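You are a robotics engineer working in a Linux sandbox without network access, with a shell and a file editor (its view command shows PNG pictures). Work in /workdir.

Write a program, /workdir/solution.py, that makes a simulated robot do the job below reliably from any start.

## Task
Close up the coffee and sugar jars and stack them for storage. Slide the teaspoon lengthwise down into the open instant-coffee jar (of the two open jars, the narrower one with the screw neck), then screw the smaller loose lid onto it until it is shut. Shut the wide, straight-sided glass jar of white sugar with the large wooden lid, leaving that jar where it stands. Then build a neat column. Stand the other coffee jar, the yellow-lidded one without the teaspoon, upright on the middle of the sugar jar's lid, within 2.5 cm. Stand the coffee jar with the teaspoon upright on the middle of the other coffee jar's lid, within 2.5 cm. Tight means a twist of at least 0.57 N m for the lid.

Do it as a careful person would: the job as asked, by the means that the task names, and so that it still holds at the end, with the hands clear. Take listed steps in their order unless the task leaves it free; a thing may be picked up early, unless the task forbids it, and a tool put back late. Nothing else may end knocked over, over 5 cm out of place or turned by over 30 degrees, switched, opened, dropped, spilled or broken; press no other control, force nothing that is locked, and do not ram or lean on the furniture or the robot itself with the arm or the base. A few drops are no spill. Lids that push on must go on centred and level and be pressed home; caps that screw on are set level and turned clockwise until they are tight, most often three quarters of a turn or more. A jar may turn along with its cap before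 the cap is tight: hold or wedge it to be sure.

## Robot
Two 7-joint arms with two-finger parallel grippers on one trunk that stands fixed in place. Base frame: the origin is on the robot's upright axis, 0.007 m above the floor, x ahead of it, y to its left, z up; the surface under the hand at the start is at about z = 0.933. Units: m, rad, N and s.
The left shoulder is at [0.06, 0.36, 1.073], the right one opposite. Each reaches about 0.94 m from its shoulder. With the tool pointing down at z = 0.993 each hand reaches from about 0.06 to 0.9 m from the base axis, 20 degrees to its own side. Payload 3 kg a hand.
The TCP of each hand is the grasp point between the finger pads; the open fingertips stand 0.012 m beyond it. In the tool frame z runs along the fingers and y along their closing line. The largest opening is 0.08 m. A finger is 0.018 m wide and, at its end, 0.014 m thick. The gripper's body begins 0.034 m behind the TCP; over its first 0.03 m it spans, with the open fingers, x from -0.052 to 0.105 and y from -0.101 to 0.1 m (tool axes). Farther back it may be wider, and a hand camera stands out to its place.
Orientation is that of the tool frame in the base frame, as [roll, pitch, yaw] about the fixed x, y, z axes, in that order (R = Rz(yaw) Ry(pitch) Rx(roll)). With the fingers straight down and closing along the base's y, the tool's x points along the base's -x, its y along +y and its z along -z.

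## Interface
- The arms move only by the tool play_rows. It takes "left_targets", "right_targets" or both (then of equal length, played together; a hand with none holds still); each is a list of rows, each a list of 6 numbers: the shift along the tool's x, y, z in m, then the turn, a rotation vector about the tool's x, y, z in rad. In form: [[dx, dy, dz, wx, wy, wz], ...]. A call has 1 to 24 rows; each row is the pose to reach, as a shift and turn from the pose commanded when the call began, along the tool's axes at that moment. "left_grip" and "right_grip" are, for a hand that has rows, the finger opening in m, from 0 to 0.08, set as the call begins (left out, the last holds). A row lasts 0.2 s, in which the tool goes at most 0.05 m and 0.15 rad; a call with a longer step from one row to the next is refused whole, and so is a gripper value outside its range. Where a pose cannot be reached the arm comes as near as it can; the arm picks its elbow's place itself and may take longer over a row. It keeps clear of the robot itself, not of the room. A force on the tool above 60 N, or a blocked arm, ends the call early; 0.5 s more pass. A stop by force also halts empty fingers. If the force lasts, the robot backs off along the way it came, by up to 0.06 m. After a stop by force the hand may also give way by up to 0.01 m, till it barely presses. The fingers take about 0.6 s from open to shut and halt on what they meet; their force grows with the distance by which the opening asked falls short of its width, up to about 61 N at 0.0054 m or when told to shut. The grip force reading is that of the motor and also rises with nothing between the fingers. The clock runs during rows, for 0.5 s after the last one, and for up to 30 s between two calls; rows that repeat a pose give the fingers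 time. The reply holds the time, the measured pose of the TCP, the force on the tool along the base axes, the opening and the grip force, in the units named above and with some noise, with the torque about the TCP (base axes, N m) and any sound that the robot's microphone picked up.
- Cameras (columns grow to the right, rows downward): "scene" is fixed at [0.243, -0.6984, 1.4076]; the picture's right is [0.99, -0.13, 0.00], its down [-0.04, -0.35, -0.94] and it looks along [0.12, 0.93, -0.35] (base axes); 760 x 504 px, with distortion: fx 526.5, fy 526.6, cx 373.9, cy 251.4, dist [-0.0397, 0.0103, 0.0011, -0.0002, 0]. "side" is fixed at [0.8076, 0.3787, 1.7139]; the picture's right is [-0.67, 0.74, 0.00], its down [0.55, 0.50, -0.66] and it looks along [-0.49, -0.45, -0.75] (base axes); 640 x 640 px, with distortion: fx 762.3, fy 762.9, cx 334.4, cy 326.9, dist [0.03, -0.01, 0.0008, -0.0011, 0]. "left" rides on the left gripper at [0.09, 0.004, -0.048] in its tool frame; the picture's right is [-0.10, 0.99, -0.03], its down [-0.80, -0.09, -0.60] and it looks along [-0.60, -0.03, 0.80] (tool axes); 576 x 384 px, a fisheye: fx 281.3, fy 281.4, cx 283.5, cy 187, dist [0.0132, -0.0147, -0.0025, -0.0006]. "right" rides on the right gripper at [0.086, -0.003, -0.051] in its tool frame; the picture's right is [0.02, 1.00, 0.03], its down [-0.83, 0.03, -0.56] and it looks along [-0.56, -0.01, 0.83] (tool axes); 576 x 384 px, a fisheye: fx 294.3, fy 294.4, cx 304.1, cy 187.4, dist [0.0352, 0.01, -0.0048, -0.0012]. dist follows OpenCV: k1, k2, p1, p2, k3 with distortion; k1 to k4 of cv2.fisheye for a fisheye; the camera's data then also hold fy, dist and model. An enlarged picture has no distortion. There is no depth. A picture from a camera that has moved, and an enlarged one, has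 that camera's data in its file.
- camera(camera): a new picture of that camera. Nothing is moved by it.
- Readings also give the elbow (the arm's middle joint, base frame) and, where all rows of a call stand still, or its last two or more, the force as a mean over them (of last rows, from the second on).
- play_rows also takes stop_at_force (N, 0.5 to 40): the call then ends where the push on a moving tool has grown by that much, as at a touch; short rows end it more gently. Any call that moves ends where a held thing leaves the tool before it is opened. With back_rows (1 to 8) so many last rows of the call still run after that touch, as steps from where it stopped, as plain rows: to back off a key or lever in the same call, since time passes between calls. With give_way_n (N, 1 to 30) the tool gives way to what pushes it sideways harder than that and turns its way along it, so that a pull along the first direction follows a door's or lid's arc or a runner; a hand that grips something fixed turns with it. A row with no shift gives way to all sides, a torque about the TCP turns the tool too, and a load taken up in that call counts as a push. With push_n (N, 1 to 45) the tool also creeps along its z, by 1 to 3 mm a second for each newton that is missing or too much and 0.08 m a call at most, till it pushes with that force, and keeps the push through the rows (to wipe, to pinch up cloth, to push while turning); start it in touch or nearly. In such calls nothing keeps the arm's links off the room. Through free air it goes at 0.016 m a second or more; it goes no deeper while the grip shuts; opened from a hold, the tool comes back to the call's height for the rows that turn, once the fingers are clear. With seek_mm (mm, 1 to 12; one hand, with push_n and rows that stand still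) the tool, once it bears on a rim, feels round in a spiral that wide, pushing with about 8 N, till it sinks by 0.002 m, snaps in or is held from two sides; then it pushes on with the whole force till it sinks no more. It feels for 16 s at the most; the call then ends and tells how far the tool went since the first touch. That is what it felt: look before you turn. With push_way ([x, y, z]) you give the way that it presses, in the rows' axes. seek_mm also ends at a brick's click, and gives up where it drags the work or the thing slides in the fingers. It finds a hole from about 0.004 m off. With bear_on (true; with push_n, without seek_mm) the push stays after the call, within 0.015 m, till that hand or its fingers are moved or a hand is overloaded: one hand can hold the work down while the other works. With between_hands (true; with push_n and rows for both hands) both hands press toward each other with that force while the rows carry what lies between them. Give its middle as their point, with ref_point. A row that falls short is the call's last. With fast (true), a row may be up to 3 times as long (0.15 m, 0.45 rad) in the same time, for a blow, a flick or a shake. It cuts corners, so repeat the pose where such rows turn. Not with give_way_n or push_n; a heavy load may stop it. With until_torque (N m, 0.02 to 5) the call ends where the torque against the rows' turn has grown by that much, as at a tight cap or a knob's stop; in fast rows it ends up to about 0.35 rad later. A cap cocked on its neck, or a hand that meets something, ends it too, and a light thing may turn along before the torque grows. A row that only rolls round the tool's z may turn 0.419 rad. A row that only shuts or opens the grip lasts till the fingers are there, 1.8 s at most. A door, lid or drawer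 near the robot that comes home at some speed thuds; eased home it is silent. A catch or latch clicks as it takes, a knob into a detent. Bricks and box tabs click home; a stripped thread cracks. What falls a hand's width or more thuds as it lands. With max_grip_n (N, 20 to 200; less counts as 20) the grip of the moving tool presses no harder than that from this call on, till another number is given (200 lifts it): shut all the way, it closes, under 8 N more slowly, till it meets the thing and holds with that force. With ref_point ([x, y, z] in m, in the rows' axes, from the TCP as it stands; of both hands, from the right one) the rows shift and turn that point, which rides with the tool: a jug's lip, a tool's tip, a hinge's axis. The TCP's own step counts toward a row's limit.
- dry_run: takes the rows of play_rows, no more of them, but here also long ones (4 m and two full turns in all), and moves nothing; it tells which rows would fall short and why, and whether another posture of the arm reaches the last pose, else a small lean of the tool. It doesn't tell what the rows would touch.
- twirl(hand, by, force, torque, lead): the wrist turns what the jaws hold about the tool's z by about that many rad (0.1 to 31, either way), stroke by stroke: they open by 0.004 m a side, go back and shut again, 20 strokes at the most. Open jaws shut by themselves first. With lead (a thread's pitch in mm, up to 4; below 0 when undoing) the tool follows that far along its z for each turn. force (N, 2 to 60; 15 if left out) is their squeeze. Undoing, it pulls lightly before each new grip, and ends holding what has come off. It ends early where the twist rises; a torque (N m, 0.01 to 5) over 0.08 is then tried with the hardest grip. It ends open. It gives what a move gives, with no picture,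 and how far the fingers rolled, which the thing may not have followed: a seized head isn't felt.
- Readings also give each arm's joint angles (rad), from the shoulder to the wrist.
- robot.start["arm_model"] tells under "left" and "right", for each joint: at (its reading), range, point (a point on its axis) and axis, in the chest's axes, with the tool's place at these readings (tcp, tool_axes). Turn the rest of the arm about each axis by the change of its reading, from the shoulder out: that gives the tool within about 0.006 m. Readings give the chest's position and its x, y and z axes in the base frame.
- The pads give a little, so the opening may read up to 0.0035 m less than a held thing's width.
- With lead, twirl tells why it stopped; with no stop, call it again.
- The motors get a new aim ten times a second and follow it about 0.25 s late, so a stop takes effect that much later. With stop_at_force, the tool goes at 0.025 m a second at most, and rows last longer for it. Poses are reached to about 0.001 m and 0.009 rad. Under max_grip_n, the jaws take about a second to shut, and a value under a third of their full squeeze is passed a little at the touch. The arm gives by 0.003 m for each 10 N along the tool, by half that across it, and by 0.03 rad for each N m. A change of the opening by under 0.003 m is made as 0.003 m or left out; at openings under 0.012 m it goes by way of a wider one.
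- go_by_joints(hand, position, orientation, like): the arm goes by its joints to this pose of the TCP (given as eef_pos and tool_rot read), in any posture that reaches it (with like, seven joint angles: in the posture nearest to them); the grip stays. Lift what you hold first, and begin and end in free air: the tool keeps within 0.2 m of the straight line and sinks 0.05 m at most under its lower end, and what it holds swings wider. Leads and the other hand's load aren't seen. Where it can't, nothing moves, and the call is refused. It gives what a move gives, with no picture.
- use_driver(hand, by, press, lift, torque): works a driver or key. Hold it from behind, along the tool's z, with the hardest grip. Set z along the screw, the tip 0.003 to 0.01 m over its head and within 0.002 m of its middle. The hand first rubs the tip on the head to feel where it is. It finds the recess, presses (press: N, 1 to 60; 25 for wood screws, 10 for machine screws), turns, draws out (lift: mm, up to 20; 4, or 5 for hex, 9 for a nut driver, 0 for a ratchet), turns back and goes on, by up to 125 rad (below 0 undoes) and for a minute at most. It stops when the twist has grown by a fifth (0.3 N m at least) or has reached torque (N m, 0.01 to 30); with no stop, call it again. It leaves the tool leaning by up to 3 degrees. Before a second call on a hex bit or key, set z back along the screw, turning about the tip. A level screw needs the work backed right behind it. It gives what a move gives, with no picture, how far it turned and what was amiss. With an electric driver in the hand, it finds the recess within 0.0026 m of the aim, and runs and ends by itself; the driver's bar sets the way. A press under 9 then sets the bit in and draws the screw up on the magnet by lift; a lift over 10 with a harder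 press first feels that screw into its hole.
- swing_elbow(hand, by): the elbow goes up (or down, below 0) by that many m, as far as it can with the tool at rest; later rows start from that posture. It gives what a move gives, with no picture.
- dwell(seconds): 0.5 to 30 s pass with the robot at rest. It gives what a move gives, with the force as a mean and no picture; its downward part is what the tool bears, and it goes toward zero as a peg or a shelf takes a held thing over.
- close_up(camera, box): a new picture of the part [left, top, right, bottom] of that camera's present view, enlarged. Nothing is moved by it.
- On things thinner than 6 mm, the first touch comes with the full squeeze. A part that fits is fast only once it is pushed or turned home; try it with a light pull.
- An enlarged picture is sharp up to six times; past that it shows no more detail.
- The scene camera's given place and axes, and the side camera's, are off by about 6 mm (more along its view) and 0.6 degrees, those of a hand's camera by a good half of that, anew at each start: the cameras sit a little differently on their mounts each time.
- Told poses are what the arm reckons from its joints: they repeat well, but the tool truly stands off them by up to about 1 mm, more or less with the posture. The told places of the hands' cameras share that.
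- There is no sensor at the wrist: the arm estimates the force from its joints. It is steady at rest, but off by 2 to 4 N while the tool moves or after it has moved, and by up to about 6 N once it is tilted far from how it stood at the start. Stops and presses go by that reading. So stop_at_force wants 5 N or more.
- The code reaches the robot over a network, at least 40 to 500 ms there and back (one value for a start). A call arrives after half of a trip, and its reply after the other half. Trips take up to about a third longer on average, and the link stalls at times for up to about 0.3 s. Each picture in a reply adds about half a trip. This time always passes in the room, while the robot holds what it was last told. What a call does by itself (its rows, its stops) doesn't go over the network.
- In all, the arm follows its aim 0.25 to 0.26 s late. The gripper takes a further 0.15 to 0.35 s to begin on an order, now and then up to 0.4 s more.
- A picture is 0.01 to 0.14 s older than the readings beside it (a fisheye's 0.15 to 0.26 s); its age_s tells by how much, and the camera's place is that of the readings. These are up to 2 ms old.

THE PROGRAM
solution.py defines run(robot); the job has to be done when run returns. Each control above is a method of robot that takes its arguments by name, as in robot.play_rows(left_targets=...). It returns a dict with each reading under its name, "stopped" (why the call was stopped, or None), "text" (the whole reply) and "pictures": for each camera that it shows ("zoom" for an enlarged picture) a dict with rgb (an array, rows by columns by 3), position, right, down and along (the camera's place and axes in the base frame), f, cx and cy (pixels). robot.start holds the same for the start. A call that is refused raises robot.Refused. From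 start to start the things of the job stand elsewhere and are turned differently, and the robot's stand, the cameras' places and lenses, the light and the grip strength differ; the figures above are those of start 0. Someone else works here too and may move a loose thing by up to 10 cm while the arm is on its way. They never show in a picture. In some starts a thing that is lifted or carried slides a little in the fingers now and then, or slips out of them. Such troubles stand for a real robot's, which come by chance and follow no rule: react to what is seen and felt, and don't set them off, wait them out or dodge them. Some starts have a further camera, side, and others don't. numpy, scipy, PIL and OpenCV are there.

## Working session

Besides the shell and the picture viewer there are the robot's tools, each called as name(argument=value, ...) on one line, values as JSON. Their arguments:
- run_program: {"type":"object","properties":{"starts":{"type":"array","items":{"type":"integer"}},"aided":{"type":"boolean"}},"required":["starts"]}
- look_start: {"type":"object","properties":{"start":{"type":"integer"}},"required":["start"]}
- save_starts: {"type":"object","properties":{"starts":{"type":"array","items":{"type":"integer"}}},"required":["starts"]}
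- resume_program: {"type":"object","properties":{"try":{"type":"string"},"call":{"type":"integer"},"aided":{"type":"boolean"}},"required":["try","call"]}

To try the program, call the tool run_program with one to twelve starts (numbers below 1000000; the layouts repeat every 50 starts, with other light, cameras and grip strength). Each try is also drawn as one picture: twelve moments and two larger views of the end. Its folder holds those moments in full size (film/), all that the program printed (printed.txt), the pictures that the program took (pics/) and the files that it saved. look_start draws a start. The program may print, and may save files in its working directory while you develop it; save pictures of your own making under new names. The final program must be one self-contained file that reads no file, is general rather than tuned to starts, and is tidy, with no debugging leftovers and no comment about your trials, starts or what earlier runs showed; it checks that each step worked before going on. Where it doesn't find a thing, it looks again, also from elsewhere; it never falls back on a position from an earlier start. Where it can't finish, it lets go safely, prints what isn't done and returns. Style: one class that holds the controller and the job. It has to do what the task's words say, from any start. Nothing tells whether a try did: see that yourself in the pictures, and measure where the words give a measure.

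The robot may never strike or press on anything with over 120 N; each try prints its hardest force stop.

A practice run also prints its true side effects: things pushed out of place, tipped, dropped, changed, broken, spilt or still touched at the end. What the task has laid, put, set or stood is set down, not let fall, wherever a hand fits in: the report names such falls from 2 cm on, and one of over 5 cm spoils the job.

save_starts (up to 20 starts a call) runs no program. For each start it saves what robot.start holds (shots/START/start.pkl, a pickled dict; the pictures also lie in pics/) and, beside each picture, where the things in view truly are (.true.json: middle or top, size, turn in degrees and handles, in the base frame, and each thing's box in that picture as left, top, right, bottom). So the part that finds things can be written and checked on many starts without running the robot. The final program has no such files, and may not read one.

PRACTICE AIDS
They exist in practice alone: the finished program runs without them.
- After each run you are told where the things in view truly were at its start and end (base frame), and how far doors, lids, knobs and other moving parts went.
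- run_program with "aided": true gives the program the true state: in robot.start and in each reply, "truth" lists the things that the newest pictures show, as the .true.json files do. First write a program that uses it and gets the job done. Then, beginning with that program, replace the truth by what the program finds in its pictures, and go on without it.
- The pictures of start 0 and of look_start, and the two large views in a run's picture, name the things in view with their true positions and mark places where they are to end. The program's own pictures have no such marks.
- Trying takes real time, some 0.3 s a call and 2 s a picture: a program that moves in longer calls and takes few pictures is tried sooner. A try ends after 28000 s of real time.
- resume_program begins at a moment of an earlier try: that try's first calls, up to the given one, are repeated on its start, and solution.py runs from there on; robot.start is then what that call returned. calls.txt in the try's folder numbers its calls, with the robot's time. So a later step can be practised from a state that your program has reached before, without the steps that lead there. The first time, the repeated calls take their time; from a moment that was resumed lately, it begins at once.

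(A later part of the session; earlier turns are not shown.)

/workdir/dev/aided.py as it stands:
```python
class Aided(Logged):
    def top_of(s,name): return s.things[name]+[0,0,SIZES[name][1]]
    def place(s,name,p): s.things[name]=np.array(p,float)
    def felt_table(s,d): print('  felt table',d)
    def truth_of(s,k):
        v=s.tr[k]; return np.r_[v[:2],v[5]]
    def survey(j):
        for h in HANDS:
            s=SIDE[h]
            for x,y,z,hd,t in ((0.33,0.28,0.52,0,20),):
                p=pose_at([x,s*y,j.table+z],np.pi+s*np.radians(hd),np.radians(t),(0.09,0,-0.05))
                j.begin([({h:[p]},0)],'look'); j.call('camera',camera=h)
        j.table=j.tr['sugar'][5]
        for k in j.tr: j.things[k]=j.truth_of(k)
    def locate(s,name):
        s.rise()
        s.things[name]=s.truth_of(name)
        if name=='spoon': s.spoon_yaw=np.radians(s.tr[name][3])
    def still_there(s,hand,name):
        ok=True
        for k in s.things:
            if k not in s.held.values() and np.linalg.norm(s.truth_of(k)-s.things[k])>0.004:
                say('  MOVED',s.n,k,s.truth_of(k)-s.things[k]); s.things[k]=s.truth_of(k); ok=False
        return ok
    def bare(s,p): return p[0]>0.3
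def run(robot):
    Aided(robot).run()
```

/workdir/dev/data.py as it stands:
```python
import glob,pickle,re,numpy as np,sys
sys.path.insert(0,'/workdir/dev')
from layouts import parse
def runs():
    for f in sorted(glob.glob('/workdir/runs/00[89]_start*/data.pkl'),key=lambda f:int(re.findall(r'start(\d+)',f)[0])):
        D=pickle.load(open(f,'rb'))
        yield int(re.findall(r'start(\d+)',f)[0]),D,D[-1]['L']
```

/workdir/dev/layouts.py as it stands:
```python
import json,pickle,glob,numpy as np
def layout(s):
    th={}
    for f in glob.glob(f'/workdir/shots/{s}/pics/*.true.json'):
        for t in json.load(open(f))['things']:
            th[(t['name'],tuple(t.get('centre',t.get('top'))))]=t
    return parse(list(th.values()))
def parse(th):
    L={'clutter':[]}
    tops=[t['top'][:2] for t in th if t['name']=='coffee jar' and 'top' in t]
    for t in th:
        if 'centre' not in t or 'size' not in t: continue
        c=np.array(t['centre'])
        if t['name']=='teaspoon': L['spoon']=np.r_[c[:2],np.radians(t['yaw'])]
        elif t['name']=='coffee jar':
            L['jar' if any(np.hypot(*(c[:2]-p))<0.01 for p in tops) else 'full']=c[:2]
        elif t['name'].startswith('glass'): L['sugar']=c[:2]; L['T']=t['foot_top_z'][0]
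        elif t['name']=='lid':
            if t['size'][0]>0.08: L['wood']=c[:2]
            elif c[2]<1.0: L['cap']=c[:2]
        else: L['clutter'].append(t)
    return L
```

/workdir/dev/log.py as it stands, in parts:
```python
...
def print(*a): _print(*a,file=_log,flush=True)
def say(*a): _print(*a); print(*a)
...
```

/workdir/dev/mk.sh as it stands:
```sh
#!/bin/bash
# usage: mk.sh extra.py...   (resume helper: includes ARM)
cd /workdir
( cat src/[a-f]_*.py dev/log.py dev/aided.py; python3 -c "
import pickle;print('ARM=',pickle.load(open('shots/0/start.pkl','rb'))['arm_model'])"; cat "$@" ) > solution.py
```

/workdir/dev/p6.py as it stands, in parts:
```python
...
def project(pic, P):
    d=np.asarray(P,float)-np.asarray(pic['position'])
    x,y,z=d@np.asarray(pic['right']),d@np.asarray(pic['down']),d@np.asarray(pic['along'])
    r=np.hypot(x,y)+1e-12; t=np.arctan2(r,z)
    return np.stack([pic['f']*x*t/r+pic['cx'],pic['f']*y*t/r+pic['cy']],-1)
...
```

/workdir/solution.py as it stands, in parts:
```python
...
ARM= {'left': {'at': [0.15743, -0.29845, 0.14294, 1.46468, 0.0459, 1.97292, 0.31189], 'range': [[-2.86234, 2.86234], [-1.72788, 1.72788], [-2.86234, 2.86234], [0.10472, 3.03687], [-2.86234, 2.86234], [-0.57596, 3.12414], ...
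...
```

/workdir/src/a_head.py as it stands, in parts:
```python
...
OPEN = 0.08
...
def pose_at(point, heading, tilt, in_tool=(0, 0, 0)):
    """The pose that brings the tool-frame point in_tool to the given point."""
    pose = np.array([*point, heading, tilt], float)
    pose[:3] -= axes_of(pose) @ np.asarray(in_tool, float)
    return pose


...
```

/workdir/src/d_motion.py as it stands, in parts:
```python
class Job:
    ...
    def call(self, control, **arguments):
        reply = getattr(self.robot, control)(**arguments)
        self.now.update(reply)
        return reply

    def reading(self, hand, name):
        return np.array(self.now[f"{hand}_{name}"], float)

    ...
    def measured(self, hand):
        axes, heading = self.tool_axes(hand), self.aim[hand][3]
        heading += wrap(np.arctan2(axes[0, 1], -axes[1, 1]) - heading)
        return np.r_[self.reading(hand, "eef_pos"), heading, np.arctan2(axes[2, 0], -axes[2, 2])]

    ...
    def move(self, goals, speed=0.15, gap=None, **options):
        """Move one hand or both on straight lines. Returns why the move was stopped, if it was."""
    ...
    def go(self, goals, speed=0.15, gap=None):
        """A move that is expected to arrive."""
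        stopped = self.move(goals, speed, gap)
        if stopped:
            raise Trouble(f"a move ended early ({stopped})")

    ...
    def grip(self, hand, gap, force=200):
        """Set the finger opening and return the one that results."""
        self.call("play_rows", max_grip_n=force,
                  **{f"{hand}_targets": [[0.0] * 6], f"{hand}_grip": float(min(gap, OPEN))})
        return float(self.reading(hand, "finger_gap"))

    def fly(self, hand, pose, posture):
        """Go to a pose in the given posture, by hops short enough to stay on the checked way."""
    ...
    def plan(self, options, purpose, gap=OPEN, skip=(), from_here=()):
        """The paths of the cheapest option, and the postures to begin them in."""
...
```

```bash
cd /workdir && ls runs/016_start11 runs/016_start11/film && sed -n 100,122p runs/016_start11/log.txt | cut -c1-260
```

```text
runs/016_start11:
calls.txt
film
film.png
log.txt
pics
printed.txt
solution.py

runs/016_start11/film:
00_0s.png
01_18s.png
02_36s.png
03_58s.png
04_79s.png
05_98s.png
06_118s.png
07_140s.png
08_168s.png
09_200s.png
10_256s.png
11_307s.png
52 106s dwell   
      ~ spoon [0.614 0.173 1.007] yaw -63 tilt 66 z [0.94  1.074]
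      ~ cap [0.611 0.177 1.115] yaw 140 tilt 0 z [1.102 1.129] in l [-1. -0.  4.]
53 107s play_r l [0.6107 0.1765 1.119 ] h192 t-0 F[0.  0.4 9.5] Tz 0.09 g 0.064  
      ~ spoon [0.615 0.173 1.007] yaw -63 tilt 67 z [0.94  1.074]
      ~ cap [0.611 0.176 1.115] yaw 140 tilt 1 z [1.101 1.129] in l [-0. -1.  4.]
54 108s dwell   
      ~ spoon [0.614 0.173 1.007] yaw -63 tilt 67 z [0.94  1.074]
55 109s play_r l [0.6104 0.177  1.1208] h192 t0 F[ 1.5 -0.3 -1.6] Tz 0.08 g 0.064  
      ~ spoon [0.614 0.173 1.007] yaw -63 tilt 66 z [0.94  1.074]
      ~ cap [0.611 0.177 1.117] yaw 140 tilt 0 z [1.104 1.13 ] in l [-1. -0.  4.]
56 110s play_r l [0.611  0.1763 1.1207] h192 t0 F[ 1.1 -0.3 -0.3] Tz 0.15 g 0.064  
      ~ cap [0.611 0.176 1.117] yaw 140 tilt 0 z [1.104 1.13 ] in l [ 0. -0.  4.]
57 113s play_r l [0.6106 0.1756 1.0996] h192 t0 F[0.3 0.7 2.4] Tz 0.15 g 0.064 STOP stopped in row 10 (left hand): the force on the tool changed by as much as was asked; the commanded pose now lies on the row's line, as far along as t 
      ~ spoon [0.614 0.173 1.007] yaw -64 tilt 66 z [0.94  1.074] in l [-3. -3. 93.]
      ~ jar [0.611 0.176 1.021] yaw -126 tilt 0 z [0.939 1.103] in l [-0.  0. 79.]
      ~ cap [0.611 0.176 1.096] yaw 140 tilt 0 z [1.083 1.109] in l [-0.  0.  4.]
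  pecks 2
58 114s play_r l [0.6106 0.1755 1.0996] h192 t-0 F[-0.1  1.   7.9] Tz 0.09 g 0.064  
59 118s play_r l [0.6111 0.1759 1.0986] h83 t-0 F[ 0.1 -0.3  8.5] Tz 0.11 g 0.064  
      ~ spoon [0.614 0.173 1.007] yaw -65 tilt 66 z [0.94  1.074] in l [-2.  3. 92.]
      ~ jar [0.611 0.175 1.021] yaw -127 tilt 0 z [0.939 1.102] in l [-1. -0. 78.]
      ~ cap [0.611 0.175 1.095] yaw 32 tilt 0 z [1.082 1.108] in l [-1. -0.  4.]
```

```bash
cd /workdir && awk '/^108 /,/^118 /' runs/016_start11/log.txt | grep -v spoon | cut -c1-220
```

```text
108 224s play_r l [ 0.5818 -0.1086  1.1691] h84 t-0 F[ 0.9 -0.2  1.1] Tz 0.24 g 0.0496  
109 227s play_r l [ 0.597  -0.1222  1.0362] h84 t0 F[0.2 0.4 0.4] Tz 0.04 g 0.0496  
110 229s play_r l [ 0.5969 -0.1217  0.9881] h84 t0 F[1.3 0.  1.1] Tz 0.05 g 0.0496  
111 231s play_r l [ 0.597  -0.1216  0.9769] h84 t0 F[0.6 1.2 3.1] Tz 0.18 g 0.05 STOP stopped in row 8 (left hand): the force on the tool changed by as much as was asked; the commanded pose now lies on the row's line, as
112 232s play_r l [ 0.5971 -0.1216  0.9768] h84 t0 F[0.2 2.2 8.5] Tz 0.17 g 0.05  
113 235s play_r l [ 0.5192 -0.0515  0.9768] h84 t-0 F[ 3.9 -1.3  6.2] Tz 0.13 g 0.0496  
  moved 113 wood [-76.  70.   0.] yaw 1 tilt 0 hands [0.11, 0.62]
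      ~ wood [ 0.521 -0.052  0.952] yaw -78 tilt 0 z [0.939 0.965] in l [-0.  2. 25.]
114 238s play_r l [0.4414 0.0195 0.9767] h84 t-0 F[ 2.5 -2.5  8.9] Tz 0.17 g 0.05  
  moved 114 wood [-78.  71.   0.] yaw 0 tilt 1 hands [0.11, 0.65]
      ~ wood [0.443 0.019 0.952] yaw -78 tilt 1 z [0.938 0.965] in l [-0.  1. 25.]
   115 heard: thud
115 240s play_r l [0.44   0.0201 1.0358] h84 t-0 F[ 2.1 -1.4 -0.2] Tz 0.09 g 0.0496  ['heard: thud']
  moved 115 wood [ 640.   70. -940.] yaw -1 tilt 0 hands [0.08, 0.68]
      ~ wood [1.083 0.089 0.012] yaw -79 tilt 0 z [-0.001  0.025]
116 243s play_r l [0.4399 0.0205 1.2388] h84 t0 F[ 0.4 -1.  -0.4] Tz 0.14 g 0.0496  
  plan take the wooden lid: best 100.57 ok 0/60 cpu 25
  plan take the wooden lid: best 100.57 ok 0/60 cpu 26
  plan take the wooden lid: best 100.57 ok 0/60 cpu 26
  plan take the wooden lid: best 100.57 ok 0/60 cpu 26
  plan take the wooden lid: best 100.46 ok 0/441 cpu 27
Trouble 116 while shutting the sugar jar: no clear way to take the wooden lid
117 256s play_r l [0.4397 0.02   1.2991] h84 t0 F[ 1.3 -0.6 -0.2] Tz -0.07 g 0.0496  
  offset sugar [-1.   0.7  0. ]
  plan take the wooden lid: best 100.52 ok 0/60 cpu 36
  plan take the wooden lid: best 100.52 ok 0/60 cpu 36
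  plan take the wooden lid: best 100.52 ok 0/60 cpu 37
  plan take the wooden lid: best 100.52 ok 0/60 cpu 37
  plan take the wooden lid: best 100.41 ok 0/441 cpu 38
Trouble 117 while shutting the sugar jar: no clear way to take the wooden lid
118 269s play_r l [0.4404 0.0199 1.3584] h84 t-0 F[ 1.3 -1.3 -0.6] Tz 0.19 g 0.0496  
```

```bash
cd /workdir && cat runs/016_start2/printed.txt | head -30 | cut -c1-200; grep -n "pecks" runs/016_start2/log.txt
```

```text
  slide 45 spoon r [-2.  0. -0.] tilt 87 h 0.20
  slide 49 spoon r [-1.  3. 20.] tilt 67 h 0.00
  offset jar [-0.8 -2.2  0. ]
  pecks 7
  slide 111 cap l [ 1. -3. -0.] tilt 0 h 0.14
  slide 112 cap l [-0. -5. -0.] tilt 1 h 0.14
  moved 113 jar [ 4. -9.  1.] yaw -11 tilt 2 hands [0.08, 0.9]
  moved 113 cap [  5. -11.   2.] yaw 113 tilt 2 hands [0.01, 0.88]
  moved 114 jar [5. 4. 0.] yaw -2 tilt 3 hands [0.08, 0.9]
  moved 114 cap [9. 7. 1.] yaw -255 tilt 3 hands [0.01, 0.87]
  moved 115 cap [-6. -1.  0.] yaw 0 tilt 2 hands [0.01, 0.87]
  slide 130 jar l [ 1. -5. -0.] tilt 4 h 0.24
  slide 132 jar l [1. 7. 0.] tilt 2 h 0.24
  slide 137 jar l [ 0. -6. -0.] tilt 4 h 0.24
  slide 139 jar l [0. 7. 1.] tilt 2 h 0.24
  slide 144 jar l [ 1. -6. -0.] tilt 4 h 0.24
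  slide 146 jar l [ 0.  7. -0.] tilt 2 h 0.24
  slide 151 jar l [ 0. -6. -1.] tilt 4 h 0.24
  slide 153 jar l [0. 7. 1.] tilt 2 h 0.24
  slide 158 jar l [-0. -5. -1.] tilt 4 h 0.24
  slide 160 jar l [0. 7. 1.] tilt 2 h 0.24
  slide 163 jar r [-3.  0. -1.] tilt 2 h 0.24
  slide 165 jar l [-0. -6. -1.] tilt 4 h 0.24
  slide 167 jar l [-0.  6.  0.] tilt 2 h 0.24
Trouble 167 while tightening the cap: the cap did not become tight
  slide 168 jar r [ 6. -2.  0.] tilt 2 h 0.24
  slide 177 jar l [ 0. -3. -1.] tilt 3 h -0.00
Trouble 179 while tightening the cap: no clear way to leave the column
  moved 181 jar [-117.  189.   -1.] yaw 0 tilt 1 hands [0.23, 0.83]
Trouble 181 while tightening the cap: no clear way to leave the column
210:  pecks 7
```

View /workdir/runs/016_start11/film.png

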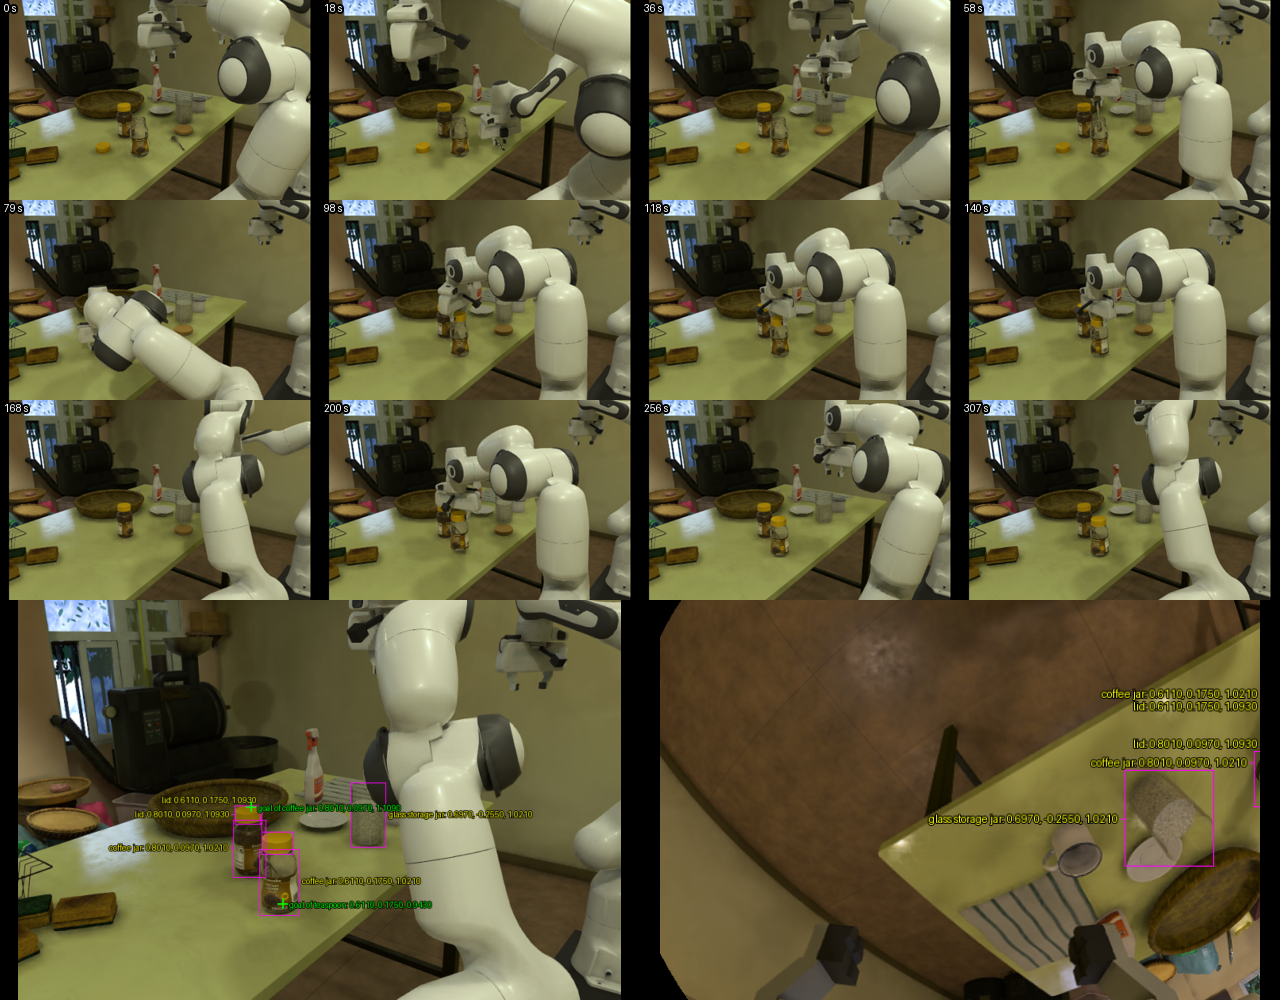

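```bash
cd /workdir && awk '/^100 /,/^118 /' runs/016_start2/log.txt | grep -v spoon | cut -c1-170
```

```text
100 178s play_r l [0.3591 0.2008 1.1214] h276 t0 F[ 0.2 -1.  -1.2] Tz 0.11 g 0.065 STOP stopped in row 4 (left hand): the force on the tool changed by as much as was aske
      ~ cap [0.359 0.201 1.117] yaw -83 tilt 1 z [1.103 1.13 ] in l [-0.  0.  4.]
101 179s dwell   
102 180s play_r l [0.3591 0.2007 1.1211] h276 t1 F[-0.1 -0.7 10.1] Tz 0.19 g 0.065  
      ~ jar [0.36  0.2   1.022] yaw 133 tilt 0 z [0.94  1.103] in l [-0. -0. 99.]
      ~ cap [0.359 0.201 1.116] yaw -83 tilt 1 z [1.103 1.13 ] in l [-0.  0.  5.]
103 182s dwell   
      ~ cap [0.359 0.201 1.116] yaw -83 tilt 0 z [1.103 1.13 ] in l [-0.  0.  5.]
104 183s play_r l [0.3589 0.2008 1.1232] h276 t0 F[ 0.3 -1.2 -1.8] Tz 0.04 g 0.065  
      ~ jar [0.359 0.2   1.022] yaw 133 tilt 0 z [0.94  1.103] in l [  1.  -0. 101.]
      ~ cap [0.359 0.201 1.118] yaw -83 tilt 1 z [1.105 1.132] in l [-0. -0.  5.]
105 183s play_r l [0.3589 0.2008 1.1233] h276 t0 F[ 0.3 -1.2 -1.9] Tz 0.05 g 0.065  
106 186s play_r l [0.3588 0.2003 1.1019] h276 t0 F[-0.5 -0.2 -0.9] Tz 0.08 g 0.065 STOP stopped in row 10 (left hand): the force on the tool changed by as much as was ask
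      ~ jar [0.358 0.201 1.022] yaw 133 tilt 0 z [0.94  1.104] in l [-1.  0. 80.]
      ~ cap [0.359 0.2   1.097] yaw -83 tilt 1 z [1.084 1.11 ] in l [ 0. -0.  5.]
  pecks 7
107 187s play_r l [0.3588 0.2005 1.1018] h276 t0 F[-1.7  0.8  7. ] Tz 0.08 g 0.065  
      ~ cap [0.359 0.2   1.097] yaw -83 tilt 0 z [1.084 1.11 ] in l [ 1. -0.  5.]
108 191s play_r l [0.3598 0.2002 1.1007] h167 t-0 F[1.4 0.7 4.8] Tz 0.09 g 0.0647  
      ~ jar [0.36  0.2   1.022] yaw 127 tilt 0 z [0.94  1.104] in l [ 0. -1. 79.]
      ~ cap [0.359 0.2   1.096] yaw 168 tilt 1 z [1.082 1.109] in l [ 1. -0.  5.]
109 195s play_r l [0.3599 0.1987 1.0993] h58 t0 F[ 1.3 -2.3  4.5] Tz 0.15 g 0.0644  
      ~ jar [0.36  0.199 1.022] yaw 124 tilt 0 z [0.94  1.103] in l [ 0. -0. 77.]
      ~ cap [0.36  0.199 1.095] yaw 59 tilt 0 z [1.081 1.108] in l [ 0. -0.  4.]
110 196s play_r l [0.359  0.2    1.0995] h58 t-0 F[ 0.3 -1.2 -1.6] Tz 0.07 g 0.0644  
      ~ jar [0.358 0.2   1.022] yaw 123 tilt 0 z [0.94  1.103] in l [-0. -1. 78.]
      ~ cap [0.358 0.2   1.095] yaw 59 tilt 0 z [1.081 1.108] in l [-1. -1.  5.]
111 197s play_r l [0.3588 0.2    1.0993] h58 t-0 F[-1.1 -0.6 -1.9] Tz 0.06 g 0.0697  
  slide 111 cap l [ 1. -3. -0.] tilt 0 h 0.14
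      ~ jar [0.356 0.202 1.022] yaw 123 tilt 0 z [0.94  1.103] in l [ 0. -3. 77.]
      ~ cap [0.356 0.202 1.095] yaw 59 tilt 0 z [1.081 1.108] in l [ 0. -3.  4.]
112 198s play_r l [0.3589 0.1999 1.0992] h58 t-0 F[ 0.4 -1.  -1.7] Tz 0.01 g 0.0795  
  slide 112 cap l [-0. -5. -0.] tilt 1 h 0.14
      ~ jar [0.353 0.204 1.022] yaw 122 tilt 1 z [0.94  1.104] in l [ 1. -7. 77.]
      ~ cap [0.352 0.204 1.095] yaw 59 tilt 1 z [1.081 1.108] in l [-0. -8.  4.]
113 202s play_r l [0.3584 0.2002 1.1002] h171 t0 F[-1.7  0.2  5. ] Tz -0.03 g 0.0795  
  moved 113 jar [ 4. -9.  1.] yaw -11 tilt 2 hands [0.08, 0.9]
  moved 113 cap [  5. -11.   2.] yaw 113 tilt 2 hands [0.01, 0.88]
      ~ jar [0.357 0.195 1.023] yaw 111 tilt 2 z [0.94  1.106] in l [ 0. -5. 77.]
      ~ cap [0.357 0.193 1.097] yaw 172 tilt 2 z [1.083 1.111] in l [ 0. -7.  3.]
114 206s play_r l [0.3589 0.1996 1.1005] h276 t0 F[-0.2 -1.6  7.2] Tz 0.05 g 0.0795  
  moved 114 jar [5. 4. 0.] yaw -2 tilt 3 hands [0.08, 0.9]
  moved 114 cap [9. 7. 1.] yaw -255 tilt 3 hands [0.01, 0.87]
      ~ jar [0.362 0.199 1.023] yaw 109 tilt 3 z [0.94  1.107] in l [ 1. -2. 78.]
      ~ cap [0.366 0.2   1.098] yaw -83 tilt 3 z [1.083 1.113] in l [ 0. -7.  3.]
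115 207s play_r l [0.3599 0.1989 1.1009] h276 t0 F[-0.4 -1.5  9.8] Tz 0.1 g 0.0644  
  moved 115 cap [-6. -1.  0.] yaw 0 tilt 2 hands [0.01, 0.87]
      ~ jar [0.359 0.198 1.022] yaw 109 tilt 0 z [0.94  1.104] in l [ 1.  2. 79.]
      ~ cap [0.36  0.199 1.098] yaw -83 tilt 2 z [1.083 1.112] in l [-0. -0.  3.]
116 208s play_r l [0.3598 0.1988 1.1006] h276 t0 F[-0.1 -1.8 15.6] Tz 0.06 g 0.0644  
      ~ cap [0.36  0.199 1.097] yaw -83 tilt 1 z [1.083 1.111] in l [-0. -0.  4.]
117 212s play_r l [0.3594 0.1988 1.0996] h168 t0 F[-1.7 -1.3 14.9] Tz 0.02 g 0.0641  
      ~ jar [0.359 0.201 1.022] yaw 99 tilt 1 z [0.94  1.105] in l [ 1.  4. 78.]
      ~ cap [0.359 0.199 1.096] yaw 168 tilt 1 z [1.083 1.11 ] in l [0. 0. 4.]
118 217s play_r l [0.3596 0.2005 1.0985] h59 t0 F[-1.5  1.3 15. ] Tz 0.19 g 0.0641  
```

```bash
cd /workdir && for s in 1 2 3 5 10 11; do echo "== $s"; python3 - <<EOF
import re
L=open('runs/016_start$s/log.txt').read().split('\n')
i0=[i for i,l in enumerate(L) if 'take the screw cap' in l][0]
out=[];last=None
for l in L[i0:]:
    m=re.match(r'(\d+) \d+s \w+ ([lr]) .*? g ([\d.]+)',l)
    if m and m.group(3)!=last: out.append(f'{m.group(1)}{m.group(2)}:{m.group(3)[2:]}'); last=m.group(3)
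    if 'pecks' in l: out.append('SEAT')
    if len(out)>22: break
print(' '.join(out))
EOF
python3 -c "
import json,glob
T=json.load(open(glob.glob('/workdir/shots/$s/pics/*scene*.true.json')[0]))
T=T if isinstance(T,list) else T.get('things',T)
print([ (t['size']) for t in T if t['name']=='lid' and 'size' in t])"; done; grep -n "in l\|in r" runs/011_start11/log.txt 2>/dev/null | tail -3
```

```text
== 1
36r:0134 37l:0353 38l:0801 41l:0647 SEAT 58l:0697 59l:0795 62l:0658 70r:0134 71r:0801 72r:0742 73l:0658 112l:0798 114l:0658 140r:0801 142l:0658 146l:0708 147l:0798 151l:0498 152r:0801 153r:0501 154l:0498 156l:0504
[[0.1, 0.1, 0.025], [0.066, 0.065, 0.026], [0.066, 0.065, 0.026]]
== 2
52r:0134 54l:0353 55l:0798 58l:0647 61l:065 SEAT 108l:0647 109l:0644 111l:0697 112l:0795 115l:0644 117l:0641 123r:0134 124r:0801 125r:0734 126l:0638 130l:0795 132l:0638 137l:0795 138l:0792 139l:0638 144l:0795 145l:0792
[[0.1, 0.1, 0.025], [0.066, 0.065, 0.026]]
== 3
35l:0135 36l:0794 39l:0648 SEAT 56l:0699 57l:0799 60l:0653 69r:0351 70r:0799 71r:0742 72l:0653 73l:0651 110l:0799 112l:0648 137l:0645 151l:0797 153l:0651 182r:0791 184l:0651 188l:0702 189l:0799 193l:05 194r:0791
[[0.1, 0.1, 0.025], [0.066, 0.065, 0.026], [0.066, 0.065, 0.026]]
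== 5
51l:0136 52l:0798 55l:0655 SEAT 102l:0703 103l:0794 106l:0651 114l:0648 115r:0353 117r:0794 118r:0731 119l:0648 142r:0784 145l:0648 146l:0644 149l:0696 150l:0801 154l:05 155r:0784 156r:0504 157l:05 164l:0504 165l:05
[[0.1, 0.1, 0.025], [0.066, 0.065, 0.026], [0.066, 0.065, 0.026]]
== 10
34l:0135 36l:0801 39l:065 SEAT 65l:0645 68l:0697 69l:0798 72l:0658
[[0.1, 0.1, 0.025], [0.066, 0.065, 0.026], [0.066, 0.065, 0.026]]
== 11
34l:0141 35l:0799 38l:064 SEAT 62l:0692 63l:0799 66l:0659 75r:0352 76r:0799 77r:0744 78l:0659 97r:0799 99l:0659 103l:0707 104l:0795 108l:0496 111l:05 113l:0496 114l:05 115l:0496
[[0.1, 0.1, 0.025], [0.066, 0.065, 0.026]]
233:      ~ wood [ 0.598 -0.121  0.982] yaw -73 tilt 0 z [0.969 0.995] in l [-45.   0.  38.] in r [-44.   1.  37.]
235:      ~ wood [ 0.598 -0.121  1.147] yaw -73 tilt 0 z [1.134 1.16 ] in l [-45.  -0.  38.] in r [-45.   0.  37.]
239:101 230s play_r l [ 0.7017 -0.201   1.109 ] h84 t-56 F[ 1.   0.6 -0.4] Tz 0.16 g 0.0448 | r [ 0.6916 -0.31    1.1095] h264 t-57 F[-0.9 -1.2  2.1] Tz -0.22 g 0.0451 STOP stopped in row 15 (right hand): the force on the tool changed by as much as was asked; the commanded pose now lies on the row's line, as far along as  
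```

```bash
cd /workdir && grep -n "blocked" runs/016_start10/log.txt | cut -c1-330; python3 - <<'EOF'
import pickle
for s in (10,):
    d=pickle.load(open(f'/workdir/shots/{s}/start.pkl','rb'))
    print({k:v['position'] for k,v in d['pictures'].items()})
EOF
sed -n 1,3p runs/016_start10/calls.txt | cut -c1-300
```

```text
166:75 154s play_r l [0.3107 0.2041 1.0854] h-65 t0 F[-0.5  0.3  0.4] Tz 0.01 g 0.0658 STOP stopped in row 19 (left hand): the arm was blocked (upper arm on something outside); the commanded pose is now the measured one 
171:Trouble 75 while screwing the cap on: a move ended early (stopped in row 19 (left hand): the arm was blocked (upper arm on something outside); the commanded pose is now the measured one)
{'scene': array([0.8259, 0.5867, 1.3907]), 'right': array([ 0.2852, -0.175 ,  1.4747]), 'left': array([0.4159, 0.2673, 1.3941]), 'side': array([0.8158, 0.0112, 1.843 ])}
1 1.9 s go_by_joints
2 3.4 s go_by_joints
3 3.6 s camera
```

View /workdir/runs/016_start10/film.png

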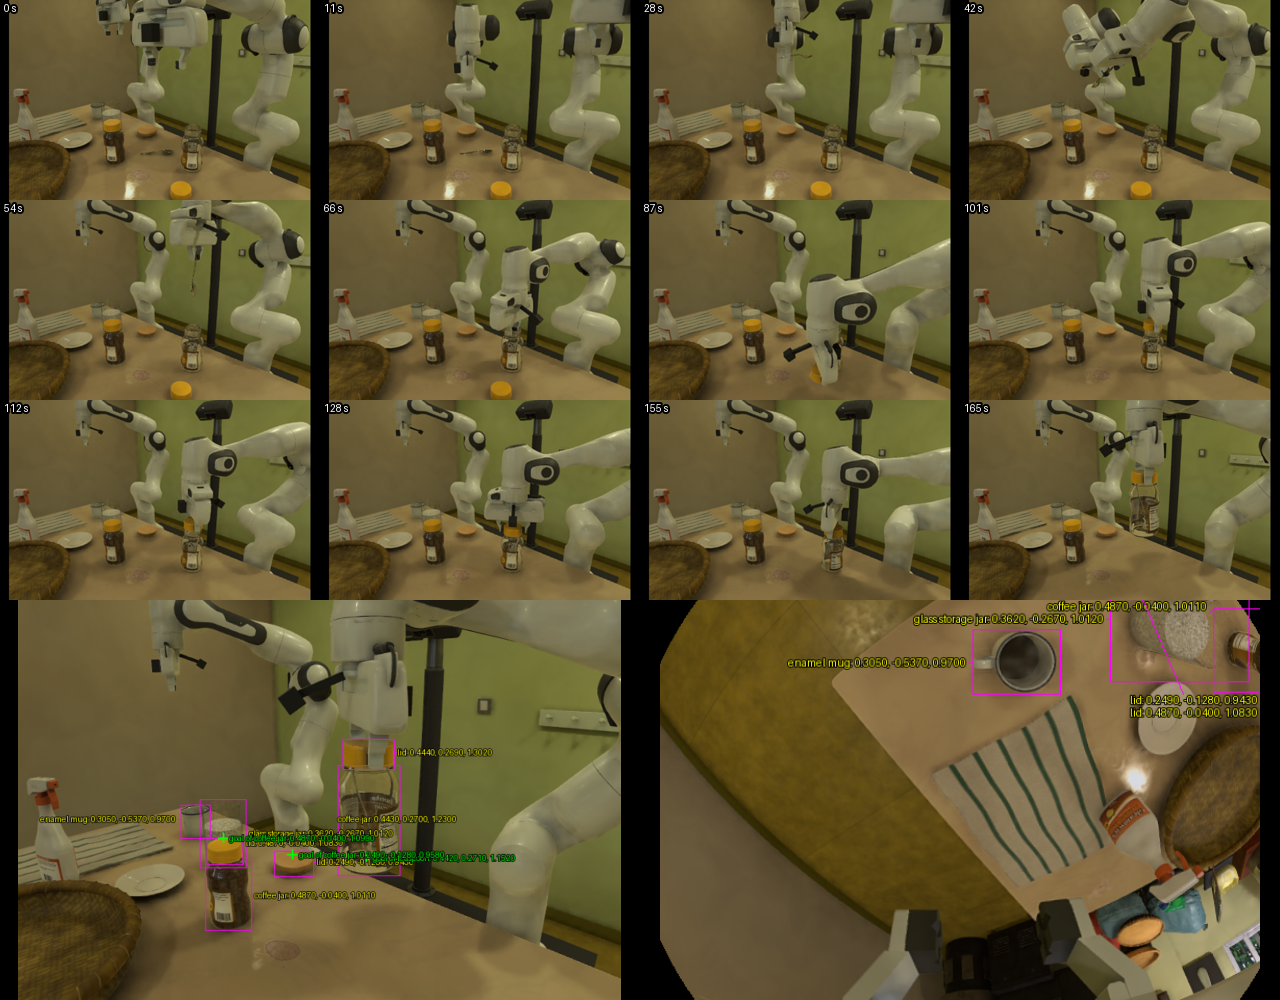

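```bash
cd /workdir && cat > dev/r4.py <<'EOF'
def run(robot):
    robot.start['arm_model']=ARM
    st=robot.start
    say(st['left_joint angles'],st['left_elbow'],st['stopped'])
    robot.start['pictures']={'scene':{'position':[0.8259, 0.5867, 1.3907]}}
    j=Aided(robot)
    p=pose_at([0.5,-0.1,1.45],np.radians(-60),np.radians(-35),(0.09,0,-0.05))
    j.held['left']='jar'
    paths,q=j.plan([({'right':[p]},0)],'look'); j.fly('right',p,q['right'])
    j.call('dwell',seconds=0.5); j.call('camera',camera='right')
EOF
dev/mk.sh dev/r4.py; grep -n "^7[45] " runs/016_start10/calls.txt
```

```text
74:74 150.3 s play_rows
75:75 154.5 s play_rows
```

resume_program(try="016_start10", call=75, aided=true)

```text
start 10: the program ran to its end; ended at 159 s after 3 calls; force stops 0; side effects: coffee jar/cap is still touched; picture: runs/017_start10/film.png
truly, at the start (base frame, m): teaspoon middle [0.34, 0.041, 0.937], turned 138.0 degrees; coffee jar top [0.31, 0.204, 0.934], turned 37.0 degrees; coffee jar middle [0.31, 0.204, 1.011], turned 37.0 degrees; glass storage jar middle [0.362, -0.267, 1.012], turned 98.0 degrees; coffee jar middle [0.487, -0.04, 1.011], turned 36.0 degrees; lid middle [0.249, -0.128, 0.943], turned -91.0 degrees; lid middle [0.487, -0.04, 1.083], turned 36.0 degrees; lid middle [0.446, 0.268, 0.943], turned -87.0 degrees
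truly, at the end (base frame, m): teaspoon middle [0.315, 0.201, 1.002], turned 153.0 degrees; coffee jar top [0.309, 0.206, 0.934], turned -120.0 degrees; coffee jar middle [0.309, 0.206, 1.012], turned -120.0 degrees; glass storage jar middle [0.362, -0.267, 1.012], turned 98.0 degrees; coffee jar middle [0.487, -0.04, 1.011], turned 36.0 degrees; lid middle [0.249, -0.128, 0.943], turned -91.0 degrees; lid middle [0.487, -0.04, 1.083], turned 36.0 degrees; lid middle [0.309, 0.206, 1.084], turned 26.0 degrees; badly stained scouring sponge middle [0.602, 0.474, 0.95]
truly, parts that move: spray bottle trigger turns from 0 (shut) to 20 (open) degrees: -0 at the start, -0 to -0 on the way, -0 at the end
[1.4, -1.108, -0.672, 2.723, -0.611, 1.443, -3.138] [0.068, 0.6191, 1.2719] stopped in row 19 (left hand): the arm was blocked (upper arm on something outside); the commanded pose is now the measured one
```

```bash
cd /workdir && ls runs/017_start10/pics; python3 -c "
import pickle;d=pickle.load(open('shots/10/start.pkl','rb'))['arm_model']['left'];print(d['range'],d['axis'],d['point'])"
```

```text
102_right.json
102_right.png
[[-2.86234, 2.86234], [-1.72788, 1.72788], [-2.86234, 2.86234], [0.10472, 3.03687], [-2.86234, 2.86234], [-0.57596, 3.12414], [-3.64774, 2.07694]] [[0.0, 0.0, -1.0], [0.1409, 0.99, 0.0], [0.2271, -0.0323, -0.9733], [0.1931, 0.9811, 0.0125], [-0.9642, 0.1921, -0.1827], [0.1954, 0.9807, -0.0001], [0.0003, 0.0001, 1.0]] [[0.06, 0.36, 0.0], [0.06, 0.36, 0.0], [-0.0118, 0.3702, 0.3076], [0.067, 0.3545, 0.3265], [0.4223, 0.2826, 0.4777], [0.4223, 0.2826, 0.4777], [0.5085, 0.2654, 0.3707]]
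```

```bash
cd /workdir && python3 -c "
import cv2,glob
f=sorted(glob.glob('runs/017_start10/pics/*right*.png'))[-1]; im=cv2.imread(f); cv2.imwrite('view/elbow.png',cv2.resize(cv2.rotate(im,cv2.ROTATE_180),None,fx=1.6,fy=1.6))"
```

```text
(no output)
```

View /workdir/view/elbow.png

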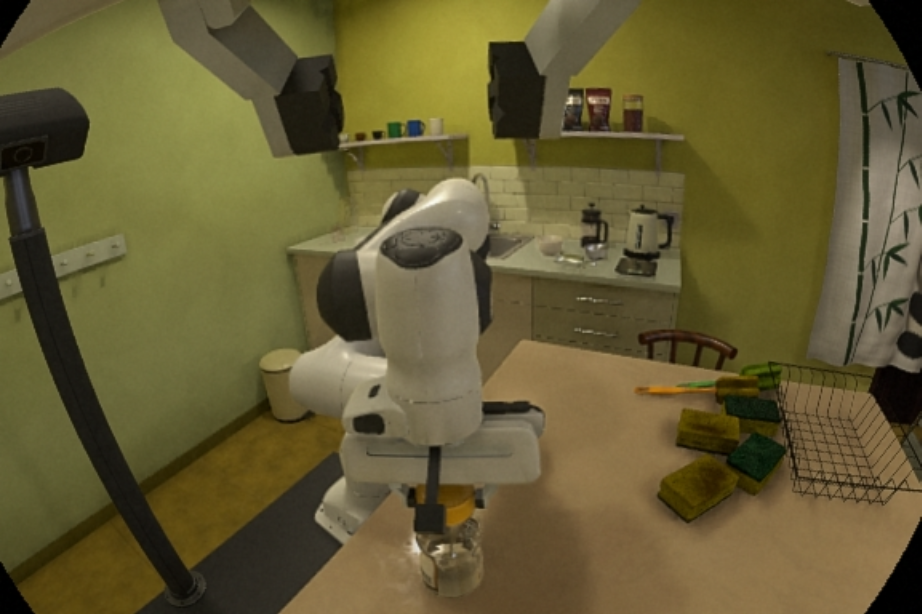

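```bash
cd /workdir && ls runs/017_start10/film runs/016_start10/film; python3 -c "
import cv2,glob,numpy as np
a=cv2.imread(sorted(glob.glob('runs/017_start10/film/*'))[-1]); b=cv2.imread(sorted(glob.glob('runs/016_start10/film/*'))[0]); print(a.shape)
c=cv2.imread(glob.glob('shots/10/pics/*side.png')[0]); c=cv2.resize(c,None,fx=a.shape[0]/c.shape[0],fy=a.shape[0]/c.shape[0])
w=a.shape[1]
cv2.imwrite('view/elbow2.png',np.hstack([a[:,w//2:],b[:,w//2:],c]))"
```

```text
runs/016_start10/film:
00_0s.png
01_11s.png
02_28s.png
03_42s.png
04_54s.png
05_66s.png
06_87s.png
07_101s.png
08_112s.png
09_128s.png
10_155s.png
11_165s.png

runs/017_start10/film:
00_0s.png
01_11s.png
02_23s.png
03_42s.png
04_54s.png
05_66s.png
06_81s.png
07_95s.png
08_106s.png
09_128s.png
10_143s.png
11_159s.png
(400, 640, 3)
```

View /workdir/view/elbow2.png

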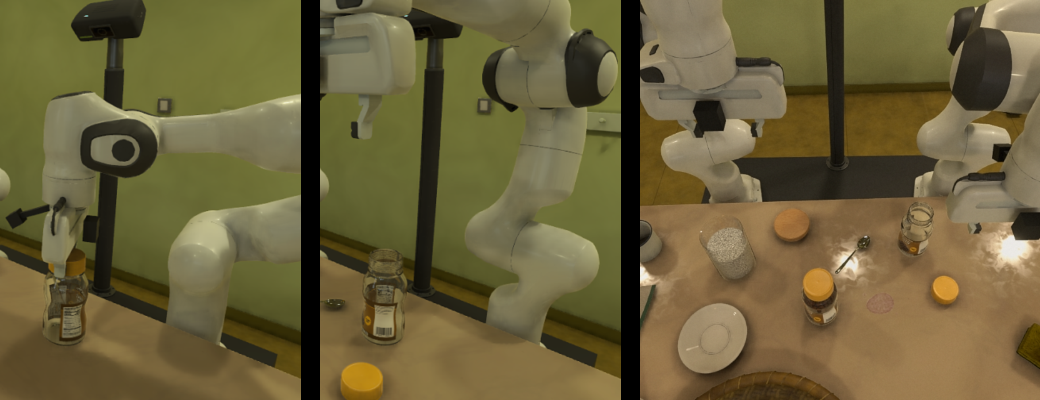

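```bash
cd /workdir && cat > /tmp/v.py <<'EOF'
import sys; sys.path.insert(0,'/workdir/dev')
from data import runs; from base import project
import cv2,numpy as np
for s,D,L in runs():
    if s==11:
        p=D[0]['pic']; im=p['rgb'][...,::-1].copy()
        a=np.linspace(0,6.3,40); uv=project(p,np.c_[0.443+0.05*np.cos(a),0.019+0.05*np.sin(a),0*a+0.939])
        cv2.polylines(im,[uv.astype(np.int32)],True,(0,0,255)); cv2.imwrite('/workdir/view/edge11.png',im)
EOF
python3 /tmp/v.py
cat > dev/r5.py <<'EOF'
def run(robot):
    robot.start['arm_model']=ARM
    robot.start['pictures']={'scene':{'position':[0.8259, 0.5867, 1.3907]}}
    j=Aided(robot); h='left'
    rng=np.random.default_rng(0)
    base=j.measured(h); base[4]=0; j.go({h:base})
    say('q',j.reading(h,'joint angles'))
    for f in (20,25,30,40,50,200):
        say(f,j.grip(h,0,f),j.reading(h,'finger_force'))
    j.grip(h,OPEN)
    j.call('play_rows',left_targets=[[0,0,0,0,0,0.25*i] for i in range(1,9)]); say('roll',j.reading(h,'joint angles'))
    j.call('play_rows',left_targets=[[0,0,0,0,0,-0.25*i] for i in range(1,9)]); say('roll',j.reading(h,'joint angles'))
    for f in (25,35,200):
        out=[]
        for i in range(40):
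            a=rng.uniform(0,1.5)
            j.go({h:base-[0,0,0,a,0]},0.2)
            g=j.grip(h,0,f)
            j.move({h:base-[0,0,0.004,a+1,0]},0.2)
            j.go({h:base-[0,0,0,a+1,0]},0.2)
            c=j.tr['cap'][:2].copy()
            j.grip(h,OPEN)
            d=np.linalg.norm(j.tr['cap'][:2]-c)*1000
            out.append((g*1000,d))
            if d>5: break
        out=np.array(out); say(f,len(out),'gap',out[:,0].min(),out[:,0].mean().round(2),out[:,0].max(),'shift',np.sort(out[:,1])[-4:].round(1))
EOF
dev/mk.sh dev/r5.py; grep "^6[0-2] " runs/016_start1/log.txt
```

```text
60 133s play_r l [0.3735 0.0848 1.0952] h111 t0 F[-0.4  0.6  0.4] Tz 0.11 g 0.0795  
61 137s play_r l [0.3737 0.0845 1.0938] h216 t-0 F[-0.3  0.1  0.1] Tz 0.01 g 0.0795  
62 139s play_r l [0.3738 0.0844 1.0938] h216 t0 F[-0.1 -0.5  0.1] Tz 0.01 g 0.0658  
```

View /workdir/view/edge11.png

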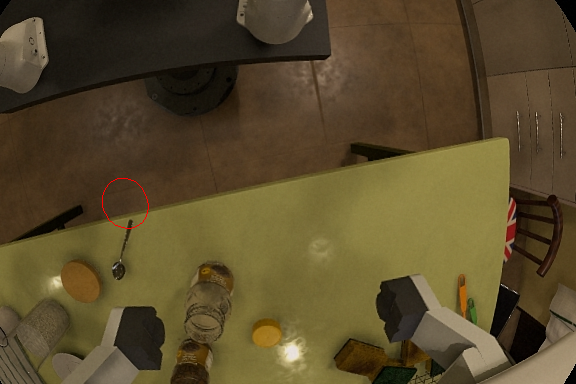

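resume_program(try="016_start1", call=61, aided=true)

```text
start 1: the program ran to its end; ended at 1224 s after 610 calls; force stops 0; side effects: the hand isn't clear of coffee jar/cap; picture: runs/018_start1/film.png
truly, at the start (base frame, m): teaspoon middle [0.31, -0.087, 0.944], turned -22.0 degrees; coffee jar top [0.374, 0.085, 0.941], turned -93.0 degrees; coffee jar middle [0.374, 0.085, 1.018], turned -93.0 degrees; glass storage jar middle [0.546, -0.233, 1.019], turned -1.0 degrees; coffee jar middle [0.543, -0.032, 1.018], turned -102.0 degrees; lid middle [0.323, -0.188, 0.95], turned -93.0 degrees; lid middle [0.543, -0.032, 1.09], turned -102.0 degrees; lid middle [0.556, 0.155, 0.95], turned -95.0 degrees
truly, at the end (base frame, m): teaspoon middle [0.371, 0.086, 1.004], turned 142.0 degrees; coffee jar top [0.375, 0.085, 0.941], turned -101.0 degrees; coffee jar middle [0.375, 0.085, 1.018], turned -101.0 degrees; glass storage jar middle [0.546, -0.233, 1.019], turned -1.0 degrees; coffee jar middle [0.543, -0.032, 1.018], turned -102.0 degrees; lid middle [0.323, -0.188, 0.95], turned -93.0 degrees; lid middle [0.543, -0.032, 1.09], turned -102.0 degrees; lid middle [0.375, 0.085, 1.091], turned -18.0 degrees; spray bottle trigger middle [0.73, -0.533, 1.162], turned to -0.0 degrees (shut 0.0, open 20.0)
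truly, parts that move: spray bottle trigger turns from 0 (shut) to 20 (open) degrees: -0 at the start, -0 to -0 on the way, -0 at the end
q [-0.014 -0.532  0.656  2.428  0.344  1.171  1.061]
20 0.0658 16.7
25 0.0658 25.4
30 0.0658 26.1
40 0.0658 43.3
50 0.0658 43.1
200 0.0658 43.8
roll [ 0.344 -0.44   0.34   2.436  0.159  1.129 -0.792]
roll [-0.005 -0.525  0.649  2.428  0.337  1.171  1.073]
25 40 gap 64.10000000000001 65.22 65.8 shift [1. 1. 1. 1.]
35 40 gap 64.10000000000001 65.04 65.8 shift [1. 1. 1. 1.]
200 40 gap 64.10000000000001 65.12 65.8 shift [1. 1. 1. 1.]
```

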